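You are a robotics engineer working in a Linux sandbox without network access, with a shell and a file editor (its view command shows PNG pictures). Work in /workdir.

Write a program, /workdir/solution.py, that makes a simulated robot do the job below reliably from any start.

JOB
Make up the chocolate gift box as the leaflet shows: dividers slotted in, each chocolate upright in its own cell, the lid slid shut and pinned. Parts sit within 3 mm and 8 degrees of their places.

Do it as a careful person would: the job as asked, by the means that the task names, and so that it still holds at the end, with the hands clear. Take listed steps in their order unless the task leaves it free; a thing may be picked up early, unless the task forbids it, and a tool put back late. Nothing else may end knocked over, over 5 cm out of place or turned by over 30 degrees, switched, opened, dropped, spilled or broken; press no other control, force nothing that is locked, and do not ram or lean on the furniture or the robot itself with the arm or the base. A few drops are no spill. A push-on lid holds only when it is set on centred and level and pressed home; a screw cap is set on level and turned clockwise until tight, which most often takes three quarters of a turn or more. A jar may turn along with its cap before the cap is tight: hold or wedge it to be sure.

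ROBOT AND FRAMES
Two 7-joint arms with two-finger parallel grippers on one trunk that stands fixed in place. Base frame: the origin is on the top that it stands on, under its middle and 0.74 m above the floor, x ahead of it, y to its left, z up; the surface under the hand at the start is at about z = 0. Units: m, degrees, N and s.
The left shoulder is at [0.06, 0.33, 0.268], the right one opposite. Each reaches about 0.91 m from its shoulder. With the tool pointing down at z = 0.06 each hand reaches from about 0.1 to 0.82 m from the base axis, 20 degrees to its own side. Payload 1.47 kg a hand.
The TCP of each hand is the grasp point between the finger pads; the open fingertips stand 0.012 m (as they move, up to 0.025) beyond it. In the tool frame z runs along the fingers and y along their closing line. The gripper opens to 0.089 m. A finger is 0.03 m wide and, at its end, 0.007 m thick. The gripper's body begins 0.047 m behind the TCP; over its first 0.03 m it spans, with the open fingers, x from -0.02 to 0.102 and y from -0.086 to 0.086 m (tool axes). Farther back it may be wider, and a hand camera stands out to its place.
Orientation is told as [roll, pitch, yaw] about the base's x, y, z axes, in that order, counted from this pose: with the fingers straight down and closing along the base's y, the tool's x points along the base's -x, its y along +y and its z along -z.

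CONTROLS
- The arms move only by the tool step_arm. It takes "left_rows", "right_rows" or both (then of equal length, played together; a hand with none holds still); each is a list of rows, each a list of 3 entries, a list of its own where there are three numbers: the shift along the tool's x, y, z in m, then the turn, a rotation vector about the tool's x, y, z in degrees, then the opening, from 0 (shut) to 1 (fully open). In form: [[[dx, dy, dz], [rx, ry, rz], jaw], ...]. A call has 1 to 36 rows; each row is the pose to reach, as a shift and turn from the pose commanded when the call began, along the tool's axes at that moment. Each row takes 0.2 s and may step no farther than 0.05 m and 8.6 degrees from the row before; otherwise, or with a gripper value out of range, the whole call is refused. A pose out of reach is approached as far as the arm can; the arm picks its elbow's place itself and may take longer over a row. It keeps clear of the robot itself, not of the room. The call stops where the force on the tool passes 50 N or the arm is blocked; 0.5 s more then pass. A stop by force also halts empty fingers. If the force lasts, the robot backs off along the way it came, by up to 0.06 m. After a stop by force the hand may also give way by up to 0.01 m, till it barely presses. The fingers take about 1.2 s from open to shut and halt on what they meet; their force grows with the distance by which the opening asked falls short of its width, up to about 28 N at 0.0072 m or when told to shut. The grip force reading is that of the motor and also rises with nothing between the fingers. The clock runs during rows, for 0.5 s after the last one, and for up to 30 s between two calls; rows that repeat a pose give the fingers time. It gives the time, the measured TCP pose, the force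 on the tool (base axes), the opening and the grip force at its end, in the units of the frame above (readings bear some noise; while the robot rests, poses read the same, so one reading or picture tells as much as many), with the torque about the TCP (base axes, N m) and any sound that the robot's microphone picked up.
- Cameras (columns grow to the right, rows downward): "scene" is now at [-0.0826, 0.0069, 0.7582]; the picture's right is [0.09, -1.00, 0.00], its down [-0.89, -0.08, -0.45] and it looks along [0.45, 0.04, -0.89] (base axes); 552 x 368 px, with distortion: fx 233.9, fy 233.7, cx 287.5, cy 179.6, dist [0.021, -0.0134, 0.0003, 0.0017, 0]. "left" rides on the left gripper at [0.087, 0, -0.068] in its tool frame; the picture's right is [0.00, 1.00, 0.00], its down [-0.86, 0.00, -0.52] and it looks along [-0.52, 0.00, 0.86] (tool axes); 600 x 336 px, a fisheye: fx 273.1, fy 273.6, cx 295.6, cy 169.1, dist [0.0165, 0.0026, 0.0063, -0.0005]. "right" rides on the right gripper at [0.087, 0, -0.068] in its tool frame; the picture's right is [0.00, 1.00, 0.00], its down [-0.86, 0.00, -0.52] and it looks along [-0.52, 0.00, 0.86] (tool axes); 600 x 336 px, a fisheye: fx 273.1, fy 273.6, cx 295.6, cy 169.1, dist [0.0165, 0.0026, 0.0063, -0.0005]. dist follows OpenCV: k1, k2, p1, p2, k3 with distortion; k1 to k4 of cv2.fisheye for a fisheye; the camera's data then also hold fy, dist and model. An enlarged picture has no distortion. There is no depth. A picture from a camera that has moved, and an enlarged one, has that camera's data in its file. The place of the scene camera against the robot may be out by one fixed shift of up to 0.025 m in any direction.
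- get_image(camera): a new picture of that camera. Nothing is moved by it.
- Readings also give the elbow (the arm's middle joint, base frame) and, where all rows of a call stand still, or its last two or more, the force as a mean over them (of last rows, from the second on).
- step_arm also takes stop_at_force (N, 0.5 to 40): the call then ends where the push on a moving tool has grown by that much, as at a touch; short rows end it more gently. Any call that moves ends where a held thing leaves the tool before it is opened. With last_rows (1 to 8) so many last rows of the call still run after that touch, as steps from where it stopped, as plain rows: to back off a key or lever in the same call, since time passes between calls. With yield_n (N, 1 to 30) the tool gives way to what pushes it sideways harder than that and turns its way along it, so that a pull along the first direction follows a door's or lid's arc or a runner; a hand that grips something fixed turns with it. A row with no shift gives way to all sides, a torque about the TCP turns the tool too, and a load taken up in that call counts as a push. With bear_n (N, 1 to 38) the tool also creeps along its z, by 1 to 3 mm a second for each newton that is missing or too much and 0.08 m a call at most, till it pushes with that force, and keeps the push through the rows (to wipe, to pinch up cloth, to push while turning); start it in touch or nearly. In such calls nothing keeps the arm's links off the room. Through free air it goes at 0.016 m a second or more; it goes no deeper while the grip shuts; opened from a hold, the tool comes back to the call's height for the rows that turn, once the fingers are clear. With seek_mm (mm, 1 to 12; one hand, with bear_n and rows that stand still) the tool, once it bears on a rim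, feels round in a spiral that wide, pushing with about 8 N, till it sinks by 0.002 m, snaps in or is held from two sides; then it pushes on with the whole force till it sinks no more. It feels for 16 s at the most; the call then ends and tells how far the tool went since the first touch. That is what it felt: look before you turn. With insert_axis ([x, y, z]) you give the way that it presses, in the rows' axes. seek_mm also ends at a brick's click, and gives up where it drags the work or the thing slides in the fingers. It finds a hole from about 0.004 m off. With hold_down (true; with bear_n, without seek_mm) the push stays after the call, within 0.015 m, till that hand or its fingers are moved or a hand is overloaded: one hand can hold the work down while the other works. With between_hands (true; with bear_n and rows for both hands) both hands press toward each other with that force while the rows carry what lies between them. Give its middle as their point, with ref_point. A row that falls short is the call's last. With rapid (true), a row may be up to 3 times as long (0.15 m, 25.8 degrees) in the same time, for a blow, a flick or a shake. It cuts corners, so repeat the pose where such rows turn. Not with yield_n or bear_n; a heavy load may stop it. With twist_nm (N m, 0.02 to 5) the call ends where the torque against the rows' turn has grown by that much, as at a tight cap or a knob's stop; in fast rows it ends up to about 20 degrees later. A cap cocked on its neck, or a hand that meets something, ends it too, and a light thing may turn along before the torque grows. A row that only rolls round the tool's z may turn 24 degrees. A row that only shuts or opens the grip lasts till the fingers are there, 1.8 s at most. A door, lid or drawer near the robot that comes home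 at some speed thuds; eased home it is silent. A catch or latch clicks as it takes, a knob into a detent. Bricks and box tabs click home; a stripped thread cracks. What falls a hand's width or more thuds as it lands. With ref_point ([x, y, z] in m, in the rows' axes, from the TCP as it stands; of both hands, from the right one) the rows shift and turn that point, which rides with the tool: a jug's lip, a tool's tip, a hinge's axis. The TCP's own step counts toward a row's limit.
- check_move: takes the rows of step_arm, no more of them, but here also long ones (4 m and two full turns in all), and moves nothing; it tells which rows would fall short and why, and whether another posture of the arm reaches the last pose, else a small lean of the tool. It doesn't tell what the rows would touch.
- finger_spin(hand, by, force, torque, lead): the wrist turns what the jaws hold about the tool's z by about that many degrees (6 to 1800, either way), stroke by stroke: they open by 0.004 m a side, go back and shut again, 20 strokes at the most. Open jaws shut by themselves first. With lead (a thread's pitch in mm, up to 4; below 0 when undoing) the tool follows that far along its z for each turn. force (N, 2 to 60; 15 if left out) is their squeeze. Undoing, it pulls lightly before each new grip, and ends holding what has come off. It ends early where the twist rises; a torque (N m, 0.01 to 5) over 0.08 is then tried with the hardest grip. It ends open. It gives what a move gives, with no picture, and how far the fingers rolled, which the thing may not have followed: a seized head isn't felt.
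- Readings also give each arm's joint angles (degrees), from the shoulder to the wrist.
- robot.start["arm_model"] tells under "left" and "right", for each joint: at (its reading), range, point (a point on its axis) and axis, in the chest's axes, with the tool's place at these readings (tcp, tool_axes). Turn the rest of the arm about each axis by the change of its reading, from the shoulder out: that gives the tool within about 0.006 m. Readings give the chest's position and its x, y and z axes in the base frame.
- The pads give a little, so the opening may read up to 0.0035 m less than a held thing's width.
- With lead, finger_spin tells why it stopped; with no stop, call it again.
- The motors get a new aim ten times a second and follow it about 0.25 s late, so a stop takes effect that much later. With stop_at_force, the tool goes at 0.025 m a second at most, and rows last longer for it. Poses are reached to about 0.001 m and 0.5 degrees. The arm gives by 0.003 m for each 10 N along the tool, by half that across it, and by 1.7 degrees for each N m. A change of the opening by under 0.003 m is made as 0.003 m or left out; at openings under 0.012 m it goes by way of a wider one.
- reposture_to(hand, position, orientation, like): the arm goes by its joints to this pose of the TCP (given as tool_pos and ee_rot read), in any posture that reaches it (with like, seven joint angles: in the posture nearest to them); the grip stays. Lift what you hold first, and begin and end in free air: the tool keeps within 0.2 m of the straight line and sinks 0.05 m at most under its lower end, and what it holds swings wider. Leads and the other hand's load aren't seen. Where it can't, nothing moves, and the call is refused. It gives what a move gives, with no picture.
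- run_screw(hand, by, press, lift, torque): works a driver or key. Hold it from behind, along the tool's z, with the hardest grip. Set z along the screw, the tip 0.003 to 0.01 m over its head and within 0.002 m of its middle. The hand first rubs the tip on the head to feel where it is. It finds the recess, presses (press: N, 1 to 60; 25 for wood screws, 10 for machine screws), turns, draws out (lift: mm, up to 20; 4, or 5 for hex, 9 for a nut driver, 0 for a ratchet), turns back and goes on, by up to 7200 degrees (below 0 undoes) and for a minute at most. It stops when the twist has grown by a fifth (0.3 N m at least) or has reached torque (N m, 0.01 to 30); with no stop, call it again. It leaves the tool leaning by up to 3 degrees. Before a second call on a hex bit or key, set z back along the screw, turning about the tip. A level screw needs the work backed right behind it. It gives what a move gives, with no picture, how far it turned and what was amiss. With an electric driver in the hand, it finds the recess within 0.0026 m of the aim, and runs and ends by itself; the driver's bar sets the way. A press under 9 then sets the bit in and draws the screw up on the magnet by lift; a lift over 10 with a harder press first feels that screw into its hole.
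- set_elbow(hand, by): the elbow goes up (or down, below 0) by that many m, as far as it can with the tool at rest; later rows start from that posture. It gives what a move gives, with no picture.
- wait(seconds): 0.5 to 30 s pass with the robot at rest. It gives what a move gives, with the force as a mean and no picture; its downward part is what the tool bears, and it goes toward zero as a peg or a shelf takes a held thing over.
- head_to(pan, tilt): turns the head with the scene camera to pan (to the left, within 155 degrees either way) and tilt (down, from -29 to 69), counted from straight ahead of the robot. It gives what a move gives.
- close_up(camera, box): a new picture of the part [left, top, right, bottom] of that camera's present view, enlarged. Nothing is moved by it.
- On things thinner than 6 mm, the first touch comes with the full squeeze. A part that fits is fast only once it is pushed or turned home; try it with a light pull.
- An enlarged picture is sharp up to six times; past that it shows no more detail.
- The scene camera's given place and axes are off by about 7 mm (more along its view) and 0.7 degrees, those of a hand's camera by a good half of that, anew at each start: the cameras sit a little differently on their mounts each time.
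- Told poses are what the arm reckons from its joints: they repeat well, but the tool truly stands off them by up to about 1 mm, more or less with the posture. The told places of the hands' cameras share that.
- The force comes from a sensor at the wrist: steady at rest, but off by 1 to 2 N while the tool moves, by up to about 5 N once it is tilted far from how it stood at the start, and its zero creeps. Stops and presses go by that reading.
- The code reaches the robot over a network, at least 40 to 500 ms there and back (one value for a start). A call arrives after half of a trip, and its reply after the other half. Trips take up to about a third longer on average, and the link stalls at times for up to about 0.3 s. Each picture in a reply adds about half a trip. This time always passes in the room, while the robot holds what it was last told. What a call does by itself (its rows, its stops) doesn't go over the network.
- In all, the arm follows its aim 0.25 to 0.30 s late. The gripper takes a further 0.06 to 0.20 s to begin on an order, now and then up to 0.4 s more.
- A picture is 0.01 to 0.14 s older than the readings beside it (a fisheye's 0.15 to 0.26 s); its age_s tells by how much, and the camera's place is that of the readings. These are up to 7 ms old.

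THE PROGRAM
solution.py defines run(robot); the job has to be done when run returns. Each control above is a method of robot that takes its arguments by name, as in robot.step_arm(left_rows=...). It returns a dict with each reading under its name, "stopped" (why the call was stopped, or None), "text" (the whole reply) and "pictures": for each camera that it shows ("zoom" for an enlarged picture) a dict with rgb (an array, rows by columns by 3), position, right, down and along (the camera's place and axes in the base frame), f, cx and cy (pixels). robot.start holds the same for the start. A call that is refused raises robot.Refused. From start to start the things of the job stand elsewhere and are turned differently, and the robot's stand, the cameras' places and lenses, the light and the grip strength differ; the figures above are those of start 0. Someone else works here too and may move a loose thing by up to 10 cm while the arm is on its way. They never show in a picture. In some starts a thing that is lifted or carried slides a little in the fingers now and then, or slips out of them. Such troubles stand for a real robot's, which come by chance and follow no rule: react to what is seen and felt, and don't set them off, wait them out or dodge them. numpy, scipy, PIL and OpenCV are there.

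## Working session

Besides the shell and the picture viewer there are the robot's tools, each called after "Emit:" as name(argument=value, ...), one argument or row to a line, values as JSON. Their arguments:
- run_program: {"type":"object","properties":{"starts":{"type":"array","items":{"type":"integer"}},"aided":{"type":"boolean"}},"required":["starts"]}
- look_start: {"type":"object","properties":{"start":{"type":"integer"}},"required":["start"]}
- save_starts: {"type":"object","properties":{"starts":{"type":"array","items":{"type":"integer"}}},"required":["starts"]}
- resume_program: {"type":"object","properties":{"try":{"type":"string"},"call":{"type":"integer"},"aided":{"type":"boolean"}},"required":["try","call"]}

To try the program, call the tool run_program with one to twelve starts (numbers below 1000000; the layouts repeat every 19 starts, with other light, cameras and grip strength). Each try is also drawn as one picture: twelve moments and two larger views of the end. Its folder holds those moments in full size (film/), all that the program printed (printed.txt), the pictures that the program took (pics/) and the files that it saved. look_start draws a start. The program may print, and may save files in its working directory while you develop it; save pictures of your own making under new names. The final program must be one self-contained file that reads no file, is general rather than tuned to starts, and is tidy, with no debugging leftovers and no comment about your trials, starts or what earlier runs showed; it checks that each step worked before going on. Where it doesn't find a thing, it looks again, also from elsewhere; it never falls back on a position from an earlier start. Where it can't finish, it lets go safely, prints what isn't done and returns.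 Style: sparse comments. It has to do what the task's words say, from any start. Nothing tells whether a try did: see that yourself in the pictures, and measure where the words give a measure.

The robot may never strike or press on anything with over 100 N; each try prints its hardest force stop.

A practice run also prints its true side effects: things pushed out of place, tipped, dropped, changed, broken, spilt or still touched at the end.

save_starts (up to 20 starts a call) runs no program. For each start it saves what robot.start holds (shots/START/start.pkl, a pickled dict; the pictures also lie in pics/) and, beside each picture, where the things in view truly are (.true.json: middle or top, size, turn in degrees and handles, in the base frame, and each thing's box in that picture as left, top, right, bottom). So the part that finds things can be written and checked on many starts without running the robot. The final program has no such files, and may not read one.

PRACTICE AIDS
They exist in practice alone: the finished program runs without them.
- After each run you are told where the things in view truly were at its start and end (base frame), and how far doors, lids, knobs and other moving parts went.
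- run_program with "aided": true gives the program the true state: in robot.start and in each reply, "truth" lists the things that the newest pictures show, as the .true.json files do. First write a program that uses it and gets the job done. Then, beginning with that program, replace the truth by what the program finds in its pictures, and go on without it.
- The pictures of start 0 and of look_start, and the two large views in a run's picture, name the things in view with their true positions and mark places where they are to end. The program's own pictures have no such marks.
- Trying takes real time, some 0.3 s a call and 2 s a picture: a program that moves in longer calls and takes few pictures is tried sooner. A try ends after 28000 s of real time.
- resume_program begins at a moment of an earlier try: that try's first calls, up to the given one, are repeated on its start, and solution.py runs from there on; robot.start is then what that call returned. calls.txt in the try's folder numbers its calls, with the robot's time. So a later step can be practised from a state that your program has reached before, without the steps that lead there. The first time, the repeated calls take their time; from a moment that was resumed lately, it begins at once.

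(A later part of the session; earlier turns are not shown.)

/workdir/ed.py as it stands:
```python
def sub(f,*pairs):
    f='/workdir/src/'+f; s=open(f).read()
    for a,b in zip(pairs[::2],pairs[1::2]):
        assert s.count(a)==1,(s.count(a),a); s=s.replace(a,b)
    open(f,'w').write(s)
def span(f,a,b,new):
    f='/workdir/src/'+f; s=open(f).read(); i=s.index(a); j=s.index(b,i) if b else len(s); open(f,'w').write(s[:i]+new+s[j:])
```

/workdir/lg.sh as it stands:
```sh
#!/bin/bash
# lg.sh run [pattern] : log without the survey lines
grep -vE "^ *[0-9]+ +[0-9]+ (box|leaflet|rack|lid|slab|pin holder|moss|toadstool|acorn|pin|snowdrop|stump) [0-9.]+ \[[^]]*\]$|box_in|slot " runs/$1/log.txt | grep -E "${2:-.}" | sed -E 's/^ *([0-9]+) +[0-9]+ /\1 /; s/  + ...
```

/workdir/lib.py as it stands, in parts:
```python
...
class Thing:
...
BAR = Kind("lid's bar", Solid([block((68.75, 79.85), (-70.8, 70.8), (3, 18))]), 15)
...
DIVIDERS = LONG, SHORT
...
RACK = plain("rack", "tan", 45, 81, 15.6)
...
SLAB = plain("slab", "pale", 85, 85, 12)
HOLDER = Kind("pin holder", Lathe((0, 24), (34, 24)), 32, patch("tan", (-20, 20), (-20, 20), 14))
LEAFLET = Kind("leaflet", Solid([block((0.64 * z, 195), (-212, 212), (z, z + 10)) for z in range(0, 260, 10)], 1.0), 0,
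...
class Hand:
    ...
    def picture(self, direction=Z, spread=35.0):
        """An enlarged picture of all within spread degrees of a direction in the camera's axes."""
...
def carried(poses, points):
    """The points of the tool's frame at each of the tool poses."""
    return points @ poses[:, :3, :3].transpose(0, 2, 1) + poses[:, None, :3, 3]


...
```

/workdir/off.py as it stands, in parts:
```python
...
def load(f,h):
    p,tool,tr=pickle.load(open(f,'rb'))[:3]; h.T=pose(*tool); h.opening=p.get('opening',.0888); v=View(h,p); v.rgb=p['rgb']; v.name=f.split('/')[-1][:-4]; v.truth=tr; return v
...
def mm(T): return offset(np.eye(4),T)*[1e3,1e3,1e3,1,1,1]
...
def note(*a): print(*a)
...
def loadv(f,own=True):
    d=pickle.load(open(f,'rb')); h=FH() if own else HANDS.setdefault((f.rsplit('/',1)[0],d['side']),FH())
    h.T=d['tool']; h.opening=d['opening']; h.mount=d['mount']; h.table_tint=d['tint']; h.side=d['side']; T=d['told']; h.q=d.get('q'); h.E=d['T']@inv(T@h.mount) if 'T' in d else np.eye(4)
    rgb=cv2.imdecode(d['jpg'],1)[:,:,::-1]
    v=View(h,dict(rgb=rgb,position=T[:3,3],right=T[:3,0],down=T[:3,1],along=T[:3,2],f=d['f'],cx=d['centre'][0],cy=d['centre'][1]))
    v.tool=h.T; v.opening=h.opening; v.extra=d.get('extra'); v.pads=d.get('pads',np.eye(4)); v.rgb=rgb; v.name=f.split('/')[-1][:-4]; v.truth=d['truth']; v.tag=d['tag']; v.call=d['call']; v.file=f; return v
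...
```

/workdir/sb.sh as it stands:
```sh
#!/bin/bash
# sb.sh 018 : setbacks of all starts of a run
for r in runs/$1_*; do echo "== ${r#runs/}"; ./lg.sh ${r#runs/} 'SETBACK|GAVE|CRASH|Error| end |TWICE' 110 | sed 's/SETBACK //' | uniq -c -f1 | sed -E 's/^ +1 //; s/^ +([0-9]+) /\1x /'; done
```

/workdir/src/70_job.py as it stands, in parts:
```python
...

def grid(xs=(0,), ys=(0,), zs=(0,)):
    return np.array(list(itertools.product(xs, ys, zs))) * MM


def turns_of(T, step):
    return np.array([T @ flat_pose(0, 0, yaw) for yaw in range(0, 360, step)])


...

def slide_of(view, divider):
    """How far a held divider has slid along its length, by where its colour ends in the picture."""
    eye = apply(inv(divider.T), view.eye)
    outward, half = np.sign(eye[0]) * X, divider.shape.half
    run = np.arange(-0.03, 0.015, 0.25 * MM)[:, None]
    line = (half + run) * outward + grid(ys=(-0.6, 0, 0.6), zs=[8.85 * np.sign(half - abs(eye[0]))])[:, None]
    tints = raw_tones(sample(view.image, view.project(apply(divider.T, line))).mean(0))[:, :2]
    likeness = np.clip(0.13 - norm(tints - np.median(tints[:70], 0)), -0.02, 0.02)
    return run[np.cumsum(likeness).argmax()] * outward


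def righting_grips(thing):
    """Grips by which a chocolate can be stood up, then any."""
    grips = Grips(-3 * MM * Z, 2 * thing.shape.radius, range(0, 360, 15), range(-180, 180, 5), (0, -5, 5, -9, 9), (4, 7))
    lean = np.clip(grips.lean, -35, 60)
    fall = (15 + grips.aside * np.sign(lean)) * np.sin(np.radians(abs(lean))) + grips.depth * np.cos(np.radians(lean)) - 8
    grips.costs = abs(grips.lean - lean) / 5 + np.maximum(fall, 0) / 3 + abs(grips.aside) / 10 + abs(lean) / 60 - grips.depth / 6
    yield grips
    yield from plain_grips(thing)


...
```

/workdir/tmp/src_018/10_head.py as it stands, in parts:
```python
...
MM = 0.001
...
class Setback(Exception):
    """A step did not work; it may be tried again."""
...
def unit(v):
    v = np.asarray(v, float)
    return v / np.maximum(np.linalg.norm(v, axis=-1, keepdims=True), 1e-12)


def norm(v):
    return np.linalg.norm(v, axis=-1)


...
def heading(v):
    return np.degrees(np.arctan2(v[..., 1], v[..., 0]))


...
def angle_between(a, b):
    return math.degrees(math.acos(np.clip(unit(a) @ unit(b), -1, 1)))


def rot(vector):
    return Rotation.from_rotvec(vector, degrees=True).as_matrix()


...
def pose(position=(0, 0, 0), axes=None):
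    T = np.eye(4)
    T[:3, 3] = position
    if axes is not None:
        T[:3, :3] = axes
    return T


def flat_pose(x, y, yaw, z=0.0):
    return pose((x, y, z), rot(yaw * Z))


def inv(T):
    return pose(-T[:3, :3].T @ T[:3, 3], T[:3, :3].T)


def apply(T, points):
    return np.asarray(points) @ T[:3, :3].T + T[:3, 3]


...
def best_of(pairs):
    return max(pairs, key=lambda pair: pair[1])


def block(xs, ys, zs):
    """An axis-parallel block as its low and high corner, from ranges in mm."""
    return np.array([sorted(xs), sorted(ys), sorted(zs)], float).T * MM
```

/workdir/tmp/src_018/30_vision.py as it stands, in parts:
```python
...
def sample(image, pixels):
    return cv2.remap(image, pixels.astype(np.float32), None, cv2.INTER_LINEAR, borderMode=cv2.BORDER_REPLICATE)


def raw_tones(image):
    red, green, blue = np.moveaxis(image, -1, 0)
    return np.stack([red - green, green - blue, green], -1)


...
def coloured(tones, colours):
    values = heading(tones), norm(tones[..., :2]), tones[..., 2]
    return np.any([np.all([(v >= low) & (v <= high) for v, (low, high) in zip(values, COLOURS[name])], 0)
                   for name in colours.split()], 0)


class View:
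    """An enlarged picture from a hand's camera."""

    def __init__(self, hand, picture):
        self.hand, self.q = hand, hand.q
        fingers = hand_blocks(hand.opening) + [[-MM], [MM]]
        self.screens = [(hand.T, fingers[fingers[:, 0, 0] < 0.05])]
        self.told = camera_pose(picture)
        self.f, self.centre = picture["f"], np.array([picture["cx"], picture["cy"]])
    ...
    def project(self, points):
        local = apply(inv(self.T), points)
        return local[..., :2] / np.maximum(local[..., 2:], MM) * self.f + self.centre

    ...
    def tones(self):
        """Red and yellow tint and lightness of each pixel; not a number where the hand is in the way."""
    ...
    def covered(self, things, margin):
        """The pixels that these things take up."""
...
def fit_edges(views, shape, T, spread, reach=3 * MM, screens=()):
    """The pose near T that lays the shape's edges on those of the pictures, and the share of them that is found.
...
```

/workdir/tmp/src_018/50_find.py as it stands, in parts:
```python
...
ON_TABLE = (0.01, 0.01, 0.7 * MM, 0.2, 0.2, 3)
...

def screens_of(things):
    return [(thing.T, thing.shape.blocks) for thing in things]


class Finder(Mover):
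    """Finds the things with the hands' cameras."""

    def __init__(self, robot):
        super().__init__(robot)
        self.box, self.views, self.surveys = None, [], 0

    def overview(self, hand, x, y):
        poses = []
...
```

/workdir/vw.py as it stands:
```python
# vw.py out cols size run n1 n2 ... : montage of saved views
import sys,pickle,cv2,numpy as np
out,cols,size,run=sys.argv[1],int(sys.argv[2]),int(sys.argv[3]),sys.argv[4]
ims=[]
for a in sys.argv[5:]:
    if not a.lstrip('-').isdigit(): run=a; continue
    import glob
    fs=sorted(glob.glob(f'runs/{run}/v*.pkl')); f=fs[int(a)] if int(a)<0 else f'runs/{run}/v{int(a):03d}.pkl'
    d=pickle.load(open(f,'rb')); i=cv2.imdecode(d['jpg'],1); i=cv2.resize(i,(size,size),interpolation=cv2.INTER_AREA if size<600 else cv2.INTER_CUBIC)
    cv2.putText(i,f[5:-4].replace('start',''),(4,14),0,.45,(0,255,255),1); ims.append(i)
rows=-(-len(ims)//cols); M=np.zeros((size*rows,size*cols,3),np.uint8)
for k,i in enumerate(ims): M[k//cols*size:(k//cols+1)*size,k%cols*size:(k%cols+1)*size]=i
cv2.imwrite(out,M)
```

Emit:
run_program(
  starts=[0,1,3,7,9,12,16],
  aided=true,
)

```text
start 0: the program ran to its end; ended at 539 s after 281 calls; force stops 0; side effects: none; picture: runs/022_start0/film.png
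truly, at the start (base frame, m): wooden chocolate box middle [0.369, 0.066, 0.023], turned -88.0 degrees; long divider middle [0.277, -0.309, 0.019], turned -112.0 degrees; long divider middle [0.315, -0.325, 0.019], turned -112.0 degrees; short divider middle [0.354, -0.341, 0.019], turned -112.0 degrees; short divider middle [0.393, -0.357, 0.019], turned -112.0 degrees; moss chocolate middle [0.476, 0.228, 0.013], turned -78.0 degrees; toadstool chocolate middle [0.429, 0.286, 0.026], turned -76.0 degrees; stump chocolate middle [0.292, 0.454, 0.012], turned 117.0 degrees; snowdrop chocolate middle [0.225, 0.079, 0.014], turned -142.0 degrees; acorn chocolate middle [0.408, 0.434, 0.015], turned 129.0 degrees; moss chocolate middle [0.368, 0.498, 0.013], turned -100.0 degrees; toadstool chocolate middle [0.257, 0.186, 0.014], turned -157.0 degrees; stump chocolate middle [0.185, 0.134, 0.012], turned -9.0 degrees; snowdrop chocolate middle [0.212, -0.068, 0.014], turned 24.0 degrees; sliding lid middle [0.338, -0.13, 0.009], turned -96.0 degrees; toadstool lock pin middle [0.114, 0.201, 0.006], turned 9.0 degrees
truly, at the end (base frame, m): wooden chocolate box middle [0.369, 0.066, 0.023], turned -88.0 degrees; long divider middle [0.327, -0.155, 0.015], turned -80.0 degrees; long divider middle [0.315, -0.325, 0.019], turned -112.0 degrees; short divider middle [0.367, -0.282, 0.018], turned -127.0 degrees; short divider middle [0.378, -0.265, 0.012], turned -134.0 degrees; moss chocolate middle [0.476, 0.228, 0.013], turned -78.0 degrees; toadstool chocolate middle [0.429, 0.286, 0.026], turned -76.0 degrees; stump chocolate middle [0.292, 0.454, 0.012], turned 117.0 degrees; snowdrop chocolate middle [0.225, 0.079, 0.014], turned -142.0 degrees; acorn chocolate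 middle [0.408, 0.434, 0.015], turned 129.0 degrees; moss chocolate middle [0.368, 0.498, 0.013], turned -100.0 degrees; toadstool chocolate middle [0.257, 0.186, 0.014], turned -157.0 degrees; stump chocolate middle [0.185, 0.134, 0.012], turned -9.0 degrees; snowdrop chocolate middle [0.212, -0.068, 0.014], turned 24.0 degrees; sliding lid middle [0.334, -0.052, 0.037], turned -91.0 degrees; toadstool lock pin middle [0.114, 0.201, 0.006], turned 9.0 degrees

start 1: the program ran to its end; ended at 496 s after 268 calls; force stops 0; side effects: none; picture: runs/022_start1/film.png
truly, at the start (base frame, m): wooden chocolate box middle [0.331, -0.038, 0.023], turned -93.0 degrees; long divider middle [0.35, -0.486, 0.019], turned -58.0 degrees; long divider middle [0.386, -0.463, 0.019], turned -58.0 degrees; short divider middle [0.421, -0.441, 0.019], turned -58.0 degrees; short divider middle [0.457, -0.418, 0.019], turned -58.0 degrees; moss chocolate middle [0.275, 0.324, 0.013], turned 101.0 degrees; toadstool chocolate middle [0.308, 0.391, 0.014], turned 125.0 degrees; stump chocolate middle [0.363, 0.409, 0.012], turned -64.0 degrees; snowdrop chocolate middle [0.475, 0.126, 0.014], turned -70.0 degrees; acorn chocolate middle [0.459, 0.034, 0.015], turned -160.0 degrees; moss chocolate middle [0.197, 0.209, 0.025], turned 172.0 degrees; toadstool chocolate middle [0.206, -0.042, 0.014], turned -178.0 degrees; stump chocolate middle [0.325, 0.1, 0.024], turned -149.0 degrees; snowdrop chocolate middle [0.148, 0.108, 0.011], turned 63.0 degrees; sliding lid middle [0.251, -0.25, 0.009], turned -82.0 degrees; toadstool lock pin middle [0.452, 0.184, 0.006], turned -147.0 degrees
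truly, at the end (base frame, m): wooden chocolate box middle [0.331, -0.038, 0.023], turned -93.0 degrees; long divider middle [0.346, -0.356, 0.01], turned -68.0 degrees; long divider middle [0.385, -0.464, 0.019], turned -58.0 degrees; short divider middle [0.421, -0.441, 0.019], turned -58.0 degrees; short divider middle [0.423, -0.306, 0.01], turned -43.0 degrees; moss chocolate middle [0.275, 0.324, 0.013], turned 101.0 degrees; toadstool chocolate middle [0.308, 0.391, 0.014], turned 125.0 degrees; stump chocolate middle [0.363, 0.409, 0.012], turned -64.0 degrees; snowdrop chocolate middle [0.475, 0.126, 0.014], turned -70.0 degrees; acorn chocolate middle [0.459, 0.034, 0.015], turned -160.0 degrees; moss chocolate middle [0.197, 0.209, 0.025], turned 172.0 degrees; toadstool chocolate middle [0.206, -0.042, 0.014], turned -178.0 degrees; stump chocolate middle [0.325, 0.1, 0.024], turned -149.0 degrees; snowdrop chocolate middle [0.148, 0.108, 0.011], turned 63.0 degrees; sliding lid middle [0.286, -0.155, 0.036], turned -95.0 degrees; toadstool lock pin middle [0.452, 0.184, 0.006], turned -147.0 degrees

start 3: the program ran to its end; ended at 586 s after 281 calls; force stops 0; side effects: none; picture: runs/022_start3/film.png
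truly, at the start (base frame, m): wooden chocolate box middle [0.348, 0.058, 0.023], turned -93.0 degrees; long divider middle [0.334, -0.328, 0.019], turned -84.0 degrees; long divider middle [0.376, -0.324, 0.019], turned -84.0 degrees; short divider middle [0.417, -0.319, 0.019], turned -84.0 degrees; short divider middle [0.459, -0.315, 0.019], turned -84.0 degrees; moss chocolate middle [0.459, 0.245, 0.013], turned 46.0 degrees; toadstool chocolate middle [0.326, 0.334, 0.026], turned -143.0 degrees; stump chocolate middle [0.303, 0.213, 0.024], turned 161.0 degrees; snowdrop chocolate middle [0.456, 0.178, 0.014], turned -13.0 degrees; acorn chocolate middle [0.461, 0.084, 0.015], turned 84.0 degrees; moss chocolate middle [0.145, 0.262, 0.013], turned -113.0 degrees; toadstool chocolate middle [0.266, 0.432, 0.014], turned -133.0 degrees; stump chocolate middle [0.232, 0.386, 0.012], turned -179.0 degrees; snowdrop chocolate middle [0.225, 0.129, 0.014], turned 134.0 degrees; sliding lid middle [0.293, -0.131, 0.009], turned -84.0 degrees; toadstool lock pin middle [0.461, 0.309, 0.007], turned -9.0 degrees
truly, at the end (base frame, m): wooden chocolate box middle [0.348, 0.058, 0.023], turned -93.0 degrees; long divider middle [0.387, -0.09, 0.024], turned -75.0 degrees; long divider middle [0.315, -0.108, 0.029], turned -100.0 degrees; short divider middle [0.418, -0.319, 0.019], turned -84.0 degrees; short divider middle [0.429, -0.261, 0.015], turned -60.0 degrees; moss chocolate middle [0.459, 0.245, 0.013], turned 46.0 degrees; toadstool chocolate middle [0.326, 0.334, 0.026], turned -143.0 degrees; stump chocolate middle [0.303, 0.213, 0.024], turned 161.0 degrees; snowdrop chocolate middle [0.456, 0.178, 0.014], turned -13.0 degrees; acorn chocolate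 middle [0.461, 0.084, 0.015], turned 84.0 degrees; moss chocolate middle [0.145, 0.262, 0.013], turned -113.0 degrees; toadstool chocolate middle [0.266, 0.432, 0.014], turned -133.0 degrees; stump chocolate middle [0.232, 0.386, 0.012], turned -179.0 degrees; snowdrop chocolate middle [0.225, 0.129, 0.014], turned 134.0 degrees; sliding lid middle [0.31, -0.085, 0.031], turned -91.0 degrees; toadstool lock pin middle [0.461, 0.309, 0.007], turned -9.0 degrees

start 7: the program ran to its end; ended at 495 s after 269 calls; force stops 0; side effects: none; picture: runs/022_start7/film.png
truly, at the start (base frame, m): wooden chocolate box middle [0.368, -0.041, 0.023], turned -91.0 degrees; long divider middle [0.313, -0.453, 0.019], turned -79.0 degrees; long divider middle [0.354, -0.445, 0.019], turned -79.0 degrees; short divider middle [0.395, -0.437, 0.019], turned -79.0 degrees; short divider middle [0.437, -0.429, 0.019], turned -79.0 degrees; moss chocolate middle [0.24, 0.119, 0.013], turned 167.0 degrees; toadstool chocolate middle [0.463, 0.243, 0.014], turned -46.0 degrees; stump chocolate middle [0.199, 0.276, 0.012], turned 124.0 degrees; snowdrop chocolate middle [0.425, 0.292, 0.014], turned -7.0 degrees; acorn chocolate middle [0.218, 0.025, 0.015], turned 149.0 degrees; moss chocolate middle [0.445, 0.346, 0.013], turned -162.0 degrees; toadstool chocolate middle [0.384, 0.397, 0.014], turned 41.0 degrees; stump chocolate middle [0.253, 0.361, 0.012], turned -110.0 degrees; snowdrop chocolate middle [0.47, 0.075, 0.014], turned 155.0 degrees; sliding lid middle [0.394, -0.241, 0.009], turned -68.0 degrees; toadstool lock pin middle [0.357, 0.3, 0.006], turned 76.0 degrees
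truly, at the end (base frame, m): wooden chocolate box middle [0.368, -0.041, 0.023], turned -91.0 degrees; long divider middle [0.326, -0.366, 0.02], turned -77.0 degrees; long divider middle [0.355, -0.445, 0.019], turned -79.0 degrees; short divider middle [0.392, -0.394, 0.02], turned -73.0 degrees; short divider middle [0.436, -0.42, 0.018], turned -51.0 degrees; moss chocolate middle [0.24, 0.119, 0.013], turned 167.0 degrees; toadstool chocolate middle [0.463, 0.243, 0.014], turned -46.0 degrees; stump chocolate middle [0.199, 0.276, 0.012], turned 124.0 degrees; snowdrop chocolate middle [0.425, 0.292, 0.014], turned -7.0 degrees; acorn chocolate middle [0.218, 0.025, 0.015], turned 149.0 degrees; moss chocolate middle [0.445, 0.346, 0.013], turned -162.0 degrees; toadstool chocolate middle [0.384, 0.397, 0.014], turned 41.0 degrees; stump chocolate middle [0.253, 0.361, 0.012], turned -110.0 degrees; snowdrop chocolate middle [0.47, 0.075, 0.014], turned 155.0 degrees; sliding lid middle [0.355, -0.203, 0.009], turned -94.0 degrees; toadstool lock pin middle [0.357, 0.3, 0.006], turned 76.0 degrees

start 9: the program ran to its end; ended at 514 s after 280 calls; force stops 0; side effects: none; picture: runs/022_start9/film.png
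truly, at the start (base frame, m): wooden chocolate box middle [0.348, -0.026, 0.023], turned -90.0 degrees; long divider middle [0.337, -0.401, 0.019], turned -116.0 degrees; long divider middle [0.374, -0.42, 0.019], turned -116.0 degrees; short divider middle [0.412, -0.438, 0.019], turned -116.0 degrees; short divider middle [0.45, -0.456, 0.019], turned -116.0 degrees; moss chocolate middle [0.455, 0.181, 0.015], turned 31.0 degrees; toadstool chocolate middle [0.324, 0.421, 0.014], turned -104.0 degrees; stump chocolate middle [0.237, -0.075, 0.012], turned -138.0 degrees; snowdrop chocolate middle [0.461, -0.064, 0.014], turned 101.0 degrees; acorn chocolate middle [0.214, 0.278, 0.015], turned -27.0 degrees; moss chocolate middle [0.331, 0.094, 0.025], turned 115.0 degrees; toadstool chocolate middle [0.412, 0.344, 0.014], turned -83.0 degrees; stump chocolate middle [0.461, -0.137, 0.012], turned -59.0 degrees; snowdrop chocolate middle [0.204, -0.011, 0.014], turned 75.0 degrees; sliding lid middle [0.298, -0.222, 0.009], turned 24.0 degrees; toadstool lock pin middle [0.163, 0.231, 0.006], turned -173.0 degrees
truly, at the end (base frame, m): wooden chocolate box middle [0.348, -0.026, 0.023], turned -90.0 degrees; long divider middle [0.346, -0.205, 0.015], turned -25.0 degrees; long divider middle [0.362, -0.399, 0.018], turned -114.0 degrees; short divider middle [0.411, -0.426, 0.018], turned -109.0 degrees; short divider middle [0.422, -0.338, 0.011], turned -122.0 degrees; moss chocolate middle [0.455, 0.181, 0.015], turned 31.0 degrees; toadstool chocolate middle [0.324, 0.421, 0.014], turned -104.0 degrees; stump chocolate middle [0.237, -0.075, 0.012], turned -138.0 degrees; snowdrop chocolate middle [0.461, -0.064, 0.014], turned 101.0 degrees;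 acorn chocolate middle [0.214, 0.278, 0.015], turned -27.0 degrees; moss chocolate middle [0.331, 0.094, 0.025], turned 115.0 degrees; toadstool chocolate middle [0.412, 0.344, 0.014], turned -83.0 degrees; stump chocolate middle [0.461, -0.137, 0.012], turned -59.0 degrees; snowdrop chocolate middle [0.204, -0.011, 0.014], turned 75.0 degrees; sliding lid middle [0.333, -0.158, 0.034], turned 90.0 degrees; toadstool lock pin middle [0.163, 0.231, 0.006], turned -173.0 degrees

start 12: the program ran to its end; ended at 567 s after 269 calls; force stops 0; side effects: none; picture: runs/022_start12/film.png
truly, at the start (base frame, m): wooden chocolate box middle [0.354, -0.027, 0.023], turned -88.0 degrees; long divider middle [0.186, -0.402, 0.019], turned -82.0 degrees; long divider middle [0.228, -0.396, 0.019], turned -82.0 degrees; short divider middle [0.269, -0.391, 0.019], turned -82.0 degrees; short divider middle [0.311, -0.385, 0.019], turned -82.0 degrees; moss chocolate middle [0.282, 0.355, 0.013], turned -87.0 degrees; toadstool chocolate middle [0.296, 0.187, 0.026], turned -1.0 degrees; stump chocolate middle [0.384, 0.103, 0.024], turned -117.0 degrees; snowdrop chocolate middle [0.478, -0.111, 0.014], turned -161.0 degrees; acorn chocolate middle [0.476, 0.266, 0.015], turned 175.0 degrees; moss chocolate middle [0.238, 0.001, 0.013], turned -61.0 degrees; toadstool chocolate middle [0.359, 0.268, 0.026], turned -96.0 degrees; stump chocolate middle [0.237, 0.198, 0.012], turned 105.0 degrees; snowdrop chocolate middle [0.458, 0.178, 0.014], turned 91.0 degrees; sliding lid middle [0.346, -0.209, 0.009], turned -93.0 degrees; toadstool lock pin middle [0.435, 0.343, 0.006], turned -38.0 degrees
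truly, at the end (base frame, m): wooden chocolate box middle [0.354, -0.027, 0.023], turned -88.0 degrees; long divider middle [0.27, -0.173, 0.012], turned -36.0 degrees; long divider middle [0.247, -0.381, 0.018], turned -92.0 degrees; short divider middle [0.272, -0.39, 0.019], turned -82.0 degrees; short divider middle [0.322, -0.368, 0.026], turned -77.0 degrees; moss chocolate middle [0.282, 0.355, 0.013], turned -87.0 degrees; toadstool chocolate middle [0.296, 0.187, 0.026], turned -1.0 degrees; stump chocolate middle [0.384, 0.103, 0.024], turned -117.0 degrees; snowdrop chocolate middle [0.478, -0.111, 0.014], turned -161.0 degrees; acorn chocolate middle [0.476, 0.266, 0.015], turned 175.0 degrees; moss chocolate middle [0.238, 0.001, 0.013], turned -61.0 degrees; toadstool chocolate middle [0.359, 0.268, 0.026], turned -96.0 degrees; stump chocolate middle [0.237, 0.198, 0.012], turned 105.0 degrees; snowdrop chocolate middle [0.458, 0.178, 0.014], turned 91.0 degrees; sliding lid middle [0.381, -0.154, 0.035], turned -87.0 degrees; toadstool lock pin middle [0.435, 0.343, 0.006], turned -38.0 degrees

start 16: the program ran to its end; ended at 520 s after 267 calls; force stops 0; side effects: none; picture: runs/022_start16/film.png
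truly, at the start (base frame, m): wooden chocolate box middle [0.345, -0.033, 0.023], turned -87.0 degrees; long divider middle [0.242, -0.447, 0.019], turned -79.0 degrees; long divider middle [0.283, -0.44, 0.019], turned -79.0 degrees; short divider middle [0.324, -0.432, 0.019], turned -79.0 degrees; short divider middle [0.366, -0.424, 0.019], turned -79.0 degrees; moss chocolate middle [0.463, 0.121, 0.013], turned 37.0 degrees; toadstool chocolate middle [0.172, 0.201, 0.014], turned 157.0 degrees; stump chocolate middle [0.427, 0.316, 0.012], turned -62.0 degrees; snowdrop chocolate middle [0.255, 0.07, 0.011], turned 169.0 degrees; acorn chocolate middle [0.463, -0.11, 0.015], turned -71.0 degrees; moss chocolate middle [0.21, 0.03, 0.013], turned 119.0 degrees; toadstool chocolate middle [0.232, 0.307, 0.013], turned -123.0 degrees; stump chocolate middle [0.5, 0.259, 0.012], turned -68.0 degrees; snowdrop chocolate middle [0.392, 0.213, 0.011], turned 48.0 degrees; sliding lid middle [0.271, -0.234, 0.009], turned -89.0 degrees; toadstool lock pin middle [0.246, 0.347, 0.006], turned 42.0 degrees
truly, at the end (base frame, m): wooden chocolate box middle [0.345, -0.033, 0.023], turned -87.0 degrees; long divider middle [0.253, -0.412, 0.026], turned -80.0 degrees; long divider middle [0.282, -0.44, 0.019], turned -79.0 degrees; short divider middle [0.303, -0.412, 0.018], turned -75.0 degrees; short divider middle [0.385, -0.362, 0.002], turned -71.0 degrees; moss chocolate middle [0.463, 0.121, 0.013], turned 37.0 degrees; toadstool chocolate middle [0.172, 0.201, 0.014], turned 157.0 degrees; stump chocolate middle [0.427, 0.316, 0.012], turned -62.0 degrees; snowdrop chocolate middle [0.255, 0.07, 0.011], turned 169.0 degrees; acorn chocolate middle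 [0.463, -0.11, 0.015], turned -71.0 degrees; moss chocolate middle [0.21, 0.03, 0.013], turned 119.0 degrees; toadstool chocolate middle [0.232, 0.307, 0.013], turned -123.0 degrees; stump chocolate middle [0.5, 0.259, 0.012], turned -68.0 degrees; snowdrop chocolate middle [0.392, 0.213, 0.011], turned 48.0 degrees; sliding lid middle [0.374, -0.164, 0.035], turned -81.0 degrees; toadstool lock pin middle [0.246, 0.347, 0.006], turned 42.0 degrees
```

```bash
cd /workdir && ./sb.sh 022; python3 - <<'E'
import glob,pickle,os
a=[]
for f in sorted(glob.glob('runs/022_*/drop*.pkl')):
    t,n,_=pickle.load(open(f,'rb')); a+=[f.split('/')[1],str(n[-2])]; print(f[14:-12],n[-2],t['name'][:5],t['centre'][2],t['tilt'],end=' | ')
os.system('python3 vw.py tmp/m.png 7 250 '+' '.join(a))
E
```

```text
== 022_start0
== 022_start1
== 022_start12
441 the fingers met something beside the short divider
== 022_start16
254 the fingers met something beside the long divider
== 022_start3
== 022_start7
246 the fingers met something beside the long divider
== 022_start9
0 29 long  0.019 0 | 0 39 long  0.025 10 | 0 49 short 0.012 93 | 0 59 short 0.018 88 | 0 69 slidi 0.037 22 | 1 29 long  0.019 0 | 1 39 long  0.019 90 | 1 49 short 0.01 0 | 1 65 slidi 0.036 21 | 12 29 long  0.013 92 | 12 39 long  0.018 90 | 12 49 short 0.026 0 | 12 66 slidi 0.035 20 | 16 29 long  0.026 0 | 16 46 short 0.002 90 | 16 56 short 0.018 90 | 16 66 slidi 0.035 20 | 3 29 long  0.013 0 | 3 39 long  0.013 0 | 3 49 short 0.019 11 | 3 59 short 0.015 95 | 3 69 slidi 0.031 17 | 7 29 long  0.021 9 | 7 46 short 0.018 90 | 7 56 short 0.019 97 | 7 66 slidi 0.009 0 | 9 29 long  0.005 90 | 9 39 long  0.026 0 | 9 49 short 0.011 91 | 9 59 short 0.018 90 | 9 69 slidi 0.034 17 | 
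```

View /workdir/tmp/m.png

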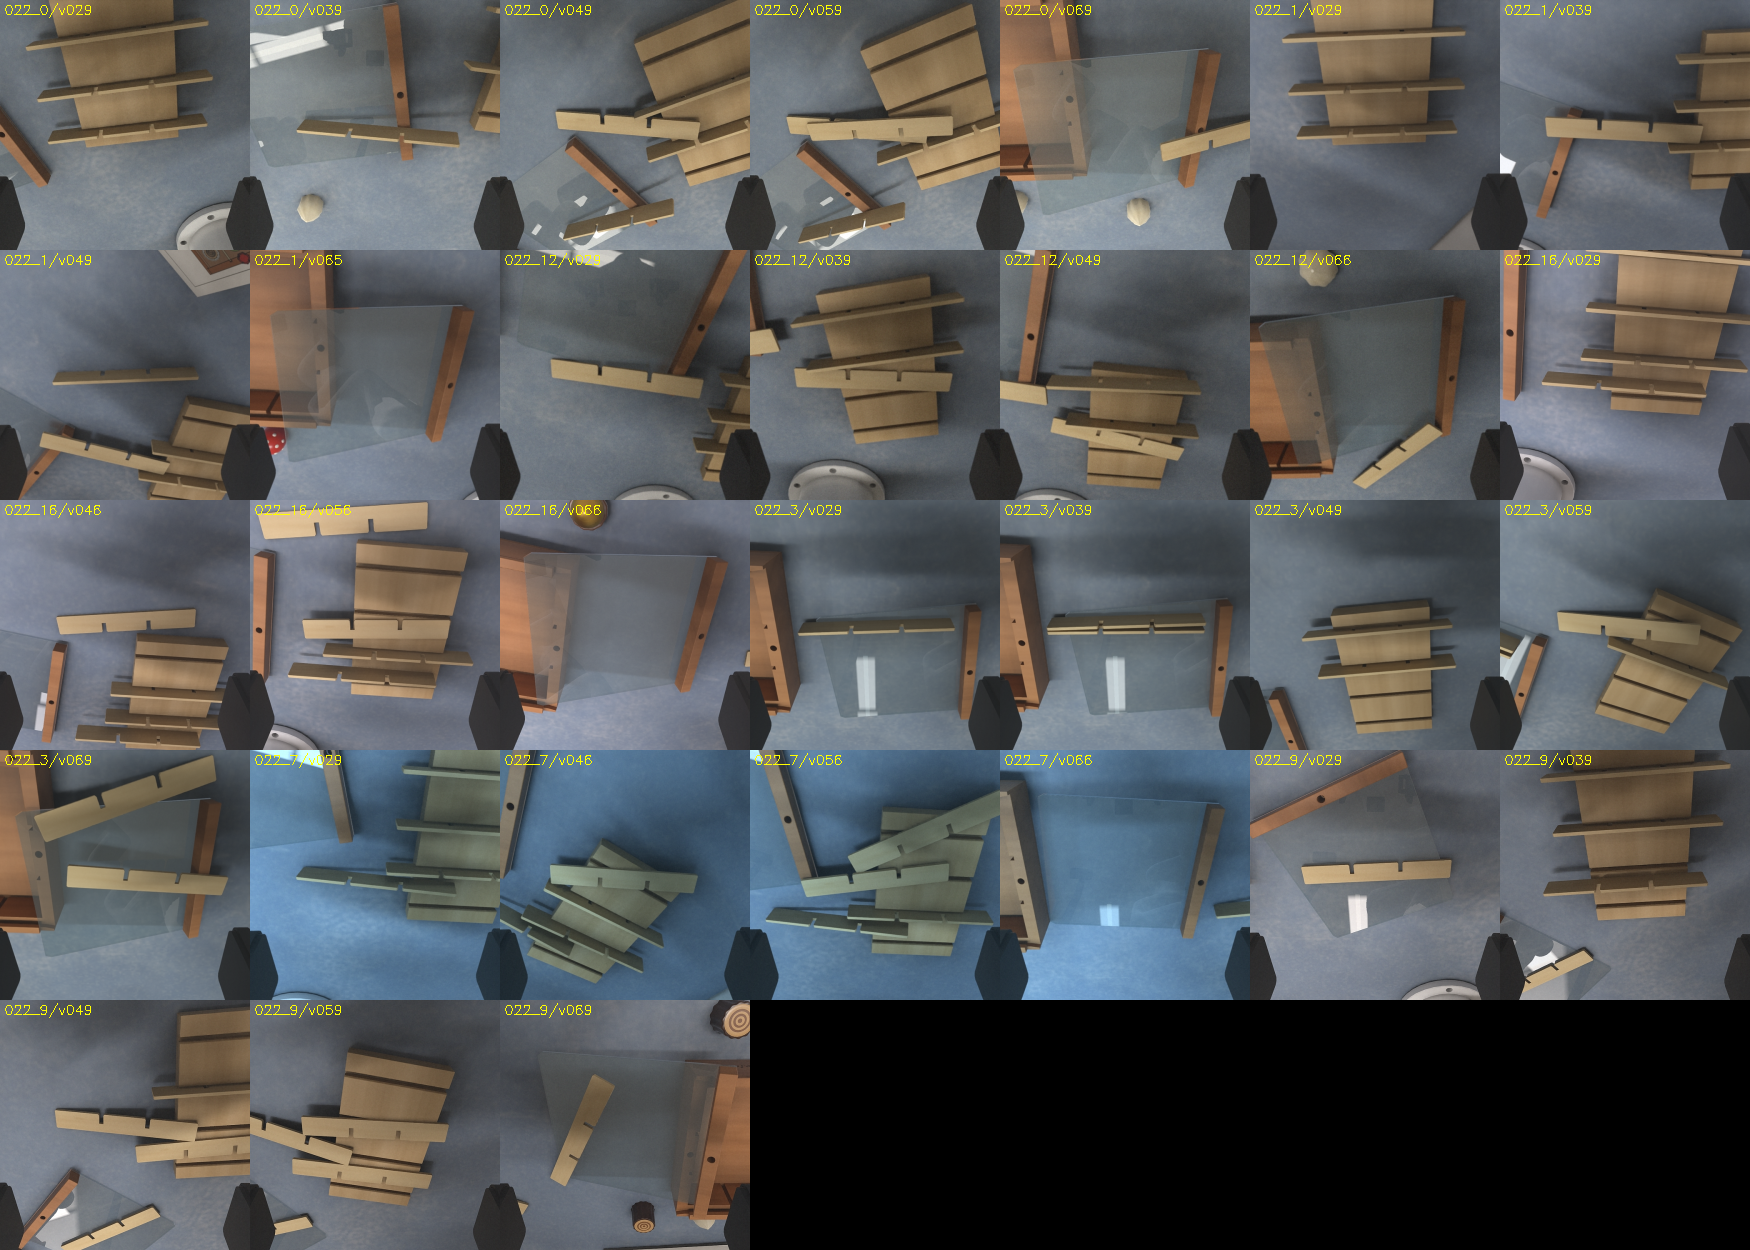

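```bash
cd /workdir
cat > src/37_boards.py <<'E'
# ---------------------------------------------------------------- dividers in pictures

SLOTS = [pose((0, y * MM, 18.8 * MM)) for y in (-63, 63, -21, 21)]


def divider_in(view, slot):
    """The divider that stands in a slot of the rack, told by the ends and notches along its top, or None."""
    run, shifts = np.arange(-0.1, 0.1, 0.25 * MM), np.arange(-0.018, 0.018, 0.25 * MM)
    top = apply(slot, run[:, None] * X + grid(ys=(-0.6, 0, 0.6), zs=(9.8,))[:, None])
    slope = norm(np.gradient(sample(view.image, view.project(top)).mean(0), axis=0))
    for kind in DIVIDERS:
        marks = [(kind.shape.half - 0.3 * MM, 5, 1)] + [(notch, 25, 2) for notch in kind.shape.notches_on_top]
        scores = np.min([weight * np.interp(shifts + sign * at, run, ndimage.maximum_filter1d(slope, window))
                         for at, window, weight in marks for sign in (-1, 1)], 0)
        if scores.max() > 0.04:
            return Thing(kind, flat_pose(*apply(slot, shifts[scores.argmax()] * X)[:2], heading(slot[:3, 0]), SLOTS[0][2, 3]))
    return None


def slide_of(view, divider):
    """How far a held divider has slid along its length, by where its colour ends in the picture."""
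    eye = apply(inv(divider.T), view.eye)
    outward, half = np.sign(eye[0]) * X, divider.shape.half
    run = np.arange(-0.03, 0.015, 0.25 * MM)[:, None]
    line = (half + run) * outward + grid(ys=(-0.6, 0, 0.6), zs=[8.85 * np.sign(half - abs(eye[0]))])[:, None]
    tints = raw_tones(sample(view.image, view.project(apply(divider.T, line))).mean(0))[:, :2]
    likeness = np.clip(0.13 - norm(tints - np.median(tints[:70], 0)), -0.02, 0.02)
    return run[np.cumsum(likeness).argmax()] * outward


def stray_signs(view, known):
    """For each pixel: whether it shows a divider's wood (1), a known thing (0) or neither (-1), and its edge at twice its angle."""
    tan = coloured(view.tones, "tan")
    told = view.covered(known, 1.5 * MM) | np.isnan(view.tones[..., 0])
    down, right = np.gradient(view.image, axis=(0, 1))
    edge = ((right + 1j * down) ** 2).sum(2)
    edge *= ~view.covered([thing for thing in known if thing.kind in DIVIDERS], MM) / (abs(edge) + 0.025 ** 2)
    return np.float32(np.dstack([np.where(told, 0, 2.0 * tan - 1), edge.real, edge.imag]))


def stray_poses(x):
    """Poses from places and from roll, pitch and yaw."""
    poses = np.tile(np.eye(4), (len(x), 1, 1))
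    poses[:, :3, 3], poses[:, :3, :3] = x[:, :3], Rotation.from_euler("xyz", x[:, 3:], degrees=True).as_matrix()
    return poses


def stray_scores(view, signs, shape, poses):
    run = np.linspace(-0.97, 0.97, 18) * shape.half / MM
    face, rims = carried(poses, grid(run, zs=(-6, 0, 6))), view.project(carried(poses, grid(run, (-1.5, 1.5), (-9.85, 9.85))))
    sight = abs(unit(view.eye - poses[:, None, :3, 3]) @ poses[:, :3, :3])[:, 0]
    angle = 2 * np.radians(heading(rims[:, -1] - rims[:, 3]))
    edged = -(sample(signs, rims)[..., 1:].mean(1) * np.c_[np.cos(angle), np.sin(angle)]).sum(1)
    return sample(signs, view.project(face))[..., 0].mean(1) * (sight @ (0, 1, 0.15)) + EW * edged


EW = 0.7


def find_stray(views, kind, known):
    """The pose of a divider that the pictures show apart from the known things, and the share of its edges that is found."""
    random = np.random.default_rng(0)
    signs, seeds = [stray_signs(view, known) for view in views], []
    for view, sign in zip(views, signs):
        rays = view.rays(np.argwhere(cv2.erode(sign[..., 0], None) > 0)[:, ::-1])
        seeds += list(view.eye + rays * (random.uniform(0, 0.035, (len(rays), 1)) - view.eye[2]) / rays[:, 2:])
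    if len(seeds) < 50:
        raise Setback(f"the {kind.name} is nowhere to be seen")
    fits = []
    for roll in (0, 90):
        x = np.c_[random.choice(seeds, 12000), random.normal((roll, 0, 0), (0, 3, 999), (12000, 3))]
        x[:, :3] += stray_poses(x)[:, :3, 0] * random.uniform(-0.07, 0.07, (len(x), 1))
        for scale in np.geomspace(4, 0.5, 12):
            poses = stray_poses(x)
            scores = sum(stray_scores(view, cv2.GaussianBlur(sign, (0, 0), scale), kind.shape, poses) for view, sign in zip(views, signs))
            scores += 50 * np.minimum(carried(poses, kind.shape.hulls[0])[..., 2].min(1), 0)
            best = x[np.argsort(-scores)[:60]]
            x = np.repeat(best, 40, 0) + random.normal(0, scale, (2400, 6)) * (MM, MM, MM, 3, 1, 0.8) * random.random((2400, 1))
        fits += [fit_edges(views, kind.shape, stray_poses(best)[0] @ pose(axes=rot(flip * X)), (3 * MM, 2 * MM, 2 * MM, 5, 2, 2),
                           2 * MM, screens_of(known)) for flip in (0, 180)]
    note("stray", [round(f[1], 2) for f in fits])
    return best_of(fits)
E
cat > tmp/e.py <<'E'
from ed import *
span('70_job.py','def slide_of','def righting_grips','')
span('70_job.py','def grid(','def turns_of','')
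sub('10_head.py','def block(','''def grid(xs=(0,), ys=(0,), zs=(0,)):
    """All points with these coordinates, given in mm."""
    return np.array(list(itertools.product(xs, ys, zs))) * MM


def block(''')
span('50_find.py','def screens_of','class Finder','')
sub('30_vision.py','class View:','''def screens_of(things):
    return [(thing.T, thing.shape.blocks) for thing in things]


class View:''')
E
python3 tmp/e.py; ./build.sh >/dev/null; cat > tmp/stray.py <<'E'
from off import *
K={k.name:k for k in vars(lib).values() if isinstance(k,Kind)}
lib.note=lambda *a: N.append(a[-1])
ims=[]
for f in sorted(glob.glob('runs/022_*/drop*.pkl')):
    t,n,th=pickle.load(open(f,'rb')); N=[]
    if 'lid' in t['name']: continue
    kind=K[t['name']]; vs=[loadv(f'{f[:-11]}v{k:03d}.pkl') for k in n[4:]]
    known=[Thing(K[a],T) for a,T in th if a in('box','rack','pin holder','leaflet')]+[Thing(BAR,T) for a,T in th if a=='lid']
    rack=[k for k in known if k.kind is RACK][0]; rack.T,sh=fit_edges(vs[:1],RACK.shape,rack.T,ON_TABLE)
    ins=[divider_in(vs[0],rack.T@s) for s in SLOTS]; known+=[d for d in ins if d]
    if any(d and norm(d.T[:3,3]-t['centre'])<.004 for d in ins): print(f[14:-12],n[-2],'in slot'); continue
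    t0=time.time(); tries=0
    try:
      for tries in range(3):
        T,share=find_stray(vs[1:],kind,known)
        u=min([u for v in vs for u in v.truth if 'divider' in u['name']],key=lambda u:norm(u['centre']-T[:3,3]))
        if norm(np.subtract(u['centre'],t['centre']))<.003 or norm(u['centre']-T[:3,3])>.008: break
        known.append(Thing(K[u['name']],pose(u['centre'],T[:3,:3])))
    except Setback as e: print(f,e); continue
    print(f[14:-12],n[-2],''.join(d.kind.name[0] if d else '-' for d in ins),'rack %.2f'%sh,tries,(t['centre']-T[:3,3])*1e3,t['tilt'],round(angle_between(T[:3,2],Z)),N[-1],'%.1fs'%((time.time()-t0)/(tries+1)))
E
python3 tmp/stray.py
```

```text
0 29 in slot
0 39 s-sl rack 0.94 0 [ 0.18 -0.13  0.39] 10 10 [0.9, 0.83, 0.28, 0.28] 5.9s
0 49 --sl rack 0.89 0 [-0.11 -0.22  0.16] 93 93 [0.79, 0.88, 0.89, 0.77] 5.7s
0 59 ---l rack 0.88 2 [ 0.57  0.07 -0.08] 88 87 [0.43, 0.41, 0.76, 0.81] 5.3s
1 29 in slot
1 39 s-sl rack 0.91 0 [-0.04 -0.42  0.34] 90 90 [0.91, 0.77, 0.9, 0.75] 5.7s
1 49 --sl rack 0.91 0 [ 0.1  -0.54  0.07] 0 0 [0.87, 0.59, 0.64, 0.64] 5.8s
12 29 s-sl rack 0.93 0 [-0.4   0.01 -0.38] 92 91 [0.65, 0.77, 0.64, 0.73] 5.4s
12 39 s-s- rack 0.86 0 [-1.35 -0.62  0.22] 90 89 [0.46, 0.49, 0.85, 0.73] 5.1s
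12 49 --s- rack 0.74 0 [-0.91 -0.76 -0.48] 0 0 [0.84, 0.63, 0.56, 0.61] 5.6s
16 29 s-sl rack 0.92 0 [0.55 0.02 0.24] 0 0 [0.81, 0.77, 0.22, 0.24] 4.7s
16 46 --sl rack 0.92 0 [0.88 0.71 0.67] 90 90 [0.78, 0.93, 0.92, 0.77] 4.5s
16 56 ---l rack 0.90 1 [ 0.48 -0.1   0.61] 90 90 [0.67, 0.61, 0.93, 0.78] 4.9s
3 29 s-sl rack 0.92 0 [-0.17  1.06  0.29] 0 0 [0.85, 0.83, 0.26, 0.28] 4.6s
3 39 s-s- rack 0.93 0 [-0.03  0.86  0.23] 0 0 [0.81, 0.76, 0.29, 0.3] 5.7s
3 49 in slot
3 59 --s- rack 0.89 0 [-0.39  0.39  0.2 ] 95 94 [0.81, 0.84, 0.85, 0.8] 5.7s
7 29 s-sl rack 0.94 0 [-0.57 -0.84  0.3 ] 9 9 [0.84, 0.78, 0.28, 0.27] 6.2s
7 46 --sl rack 0.80 0 [-0.17 -0.93  0.69] 90 90 [0.71, 0.62, 0.86, 0.71] 5.7s
7 56 ---l rack 0.78 0 [-1.01 -0.39 -0.22] 97 96 [0.69, 0.64, 0.78, 0.68] 5.3s
9 29 s-sl rack 0.94 0 [0.07 0.28 0.88] 90 90 [0.91, 0.78, 0.77, 0.91] 5.0s
9 39 s-s- rack 0.94 0 [-0.46 -0.21  0.18] 0 0 [0.89, 0.84, 0.62, 0.54] 4.3s
9 49 --s- rack 0.85 0 [-0.32 -0.41  0.22] 91 91 [0.55, 0.54, 0.78, 0.86] 4.0s
9 59 ---- rack 0.79 0 [ -4.58 -78.23   5.8 ] 90 90 [0.59, 0.58, 0.58, 0.58] 5.4s
```

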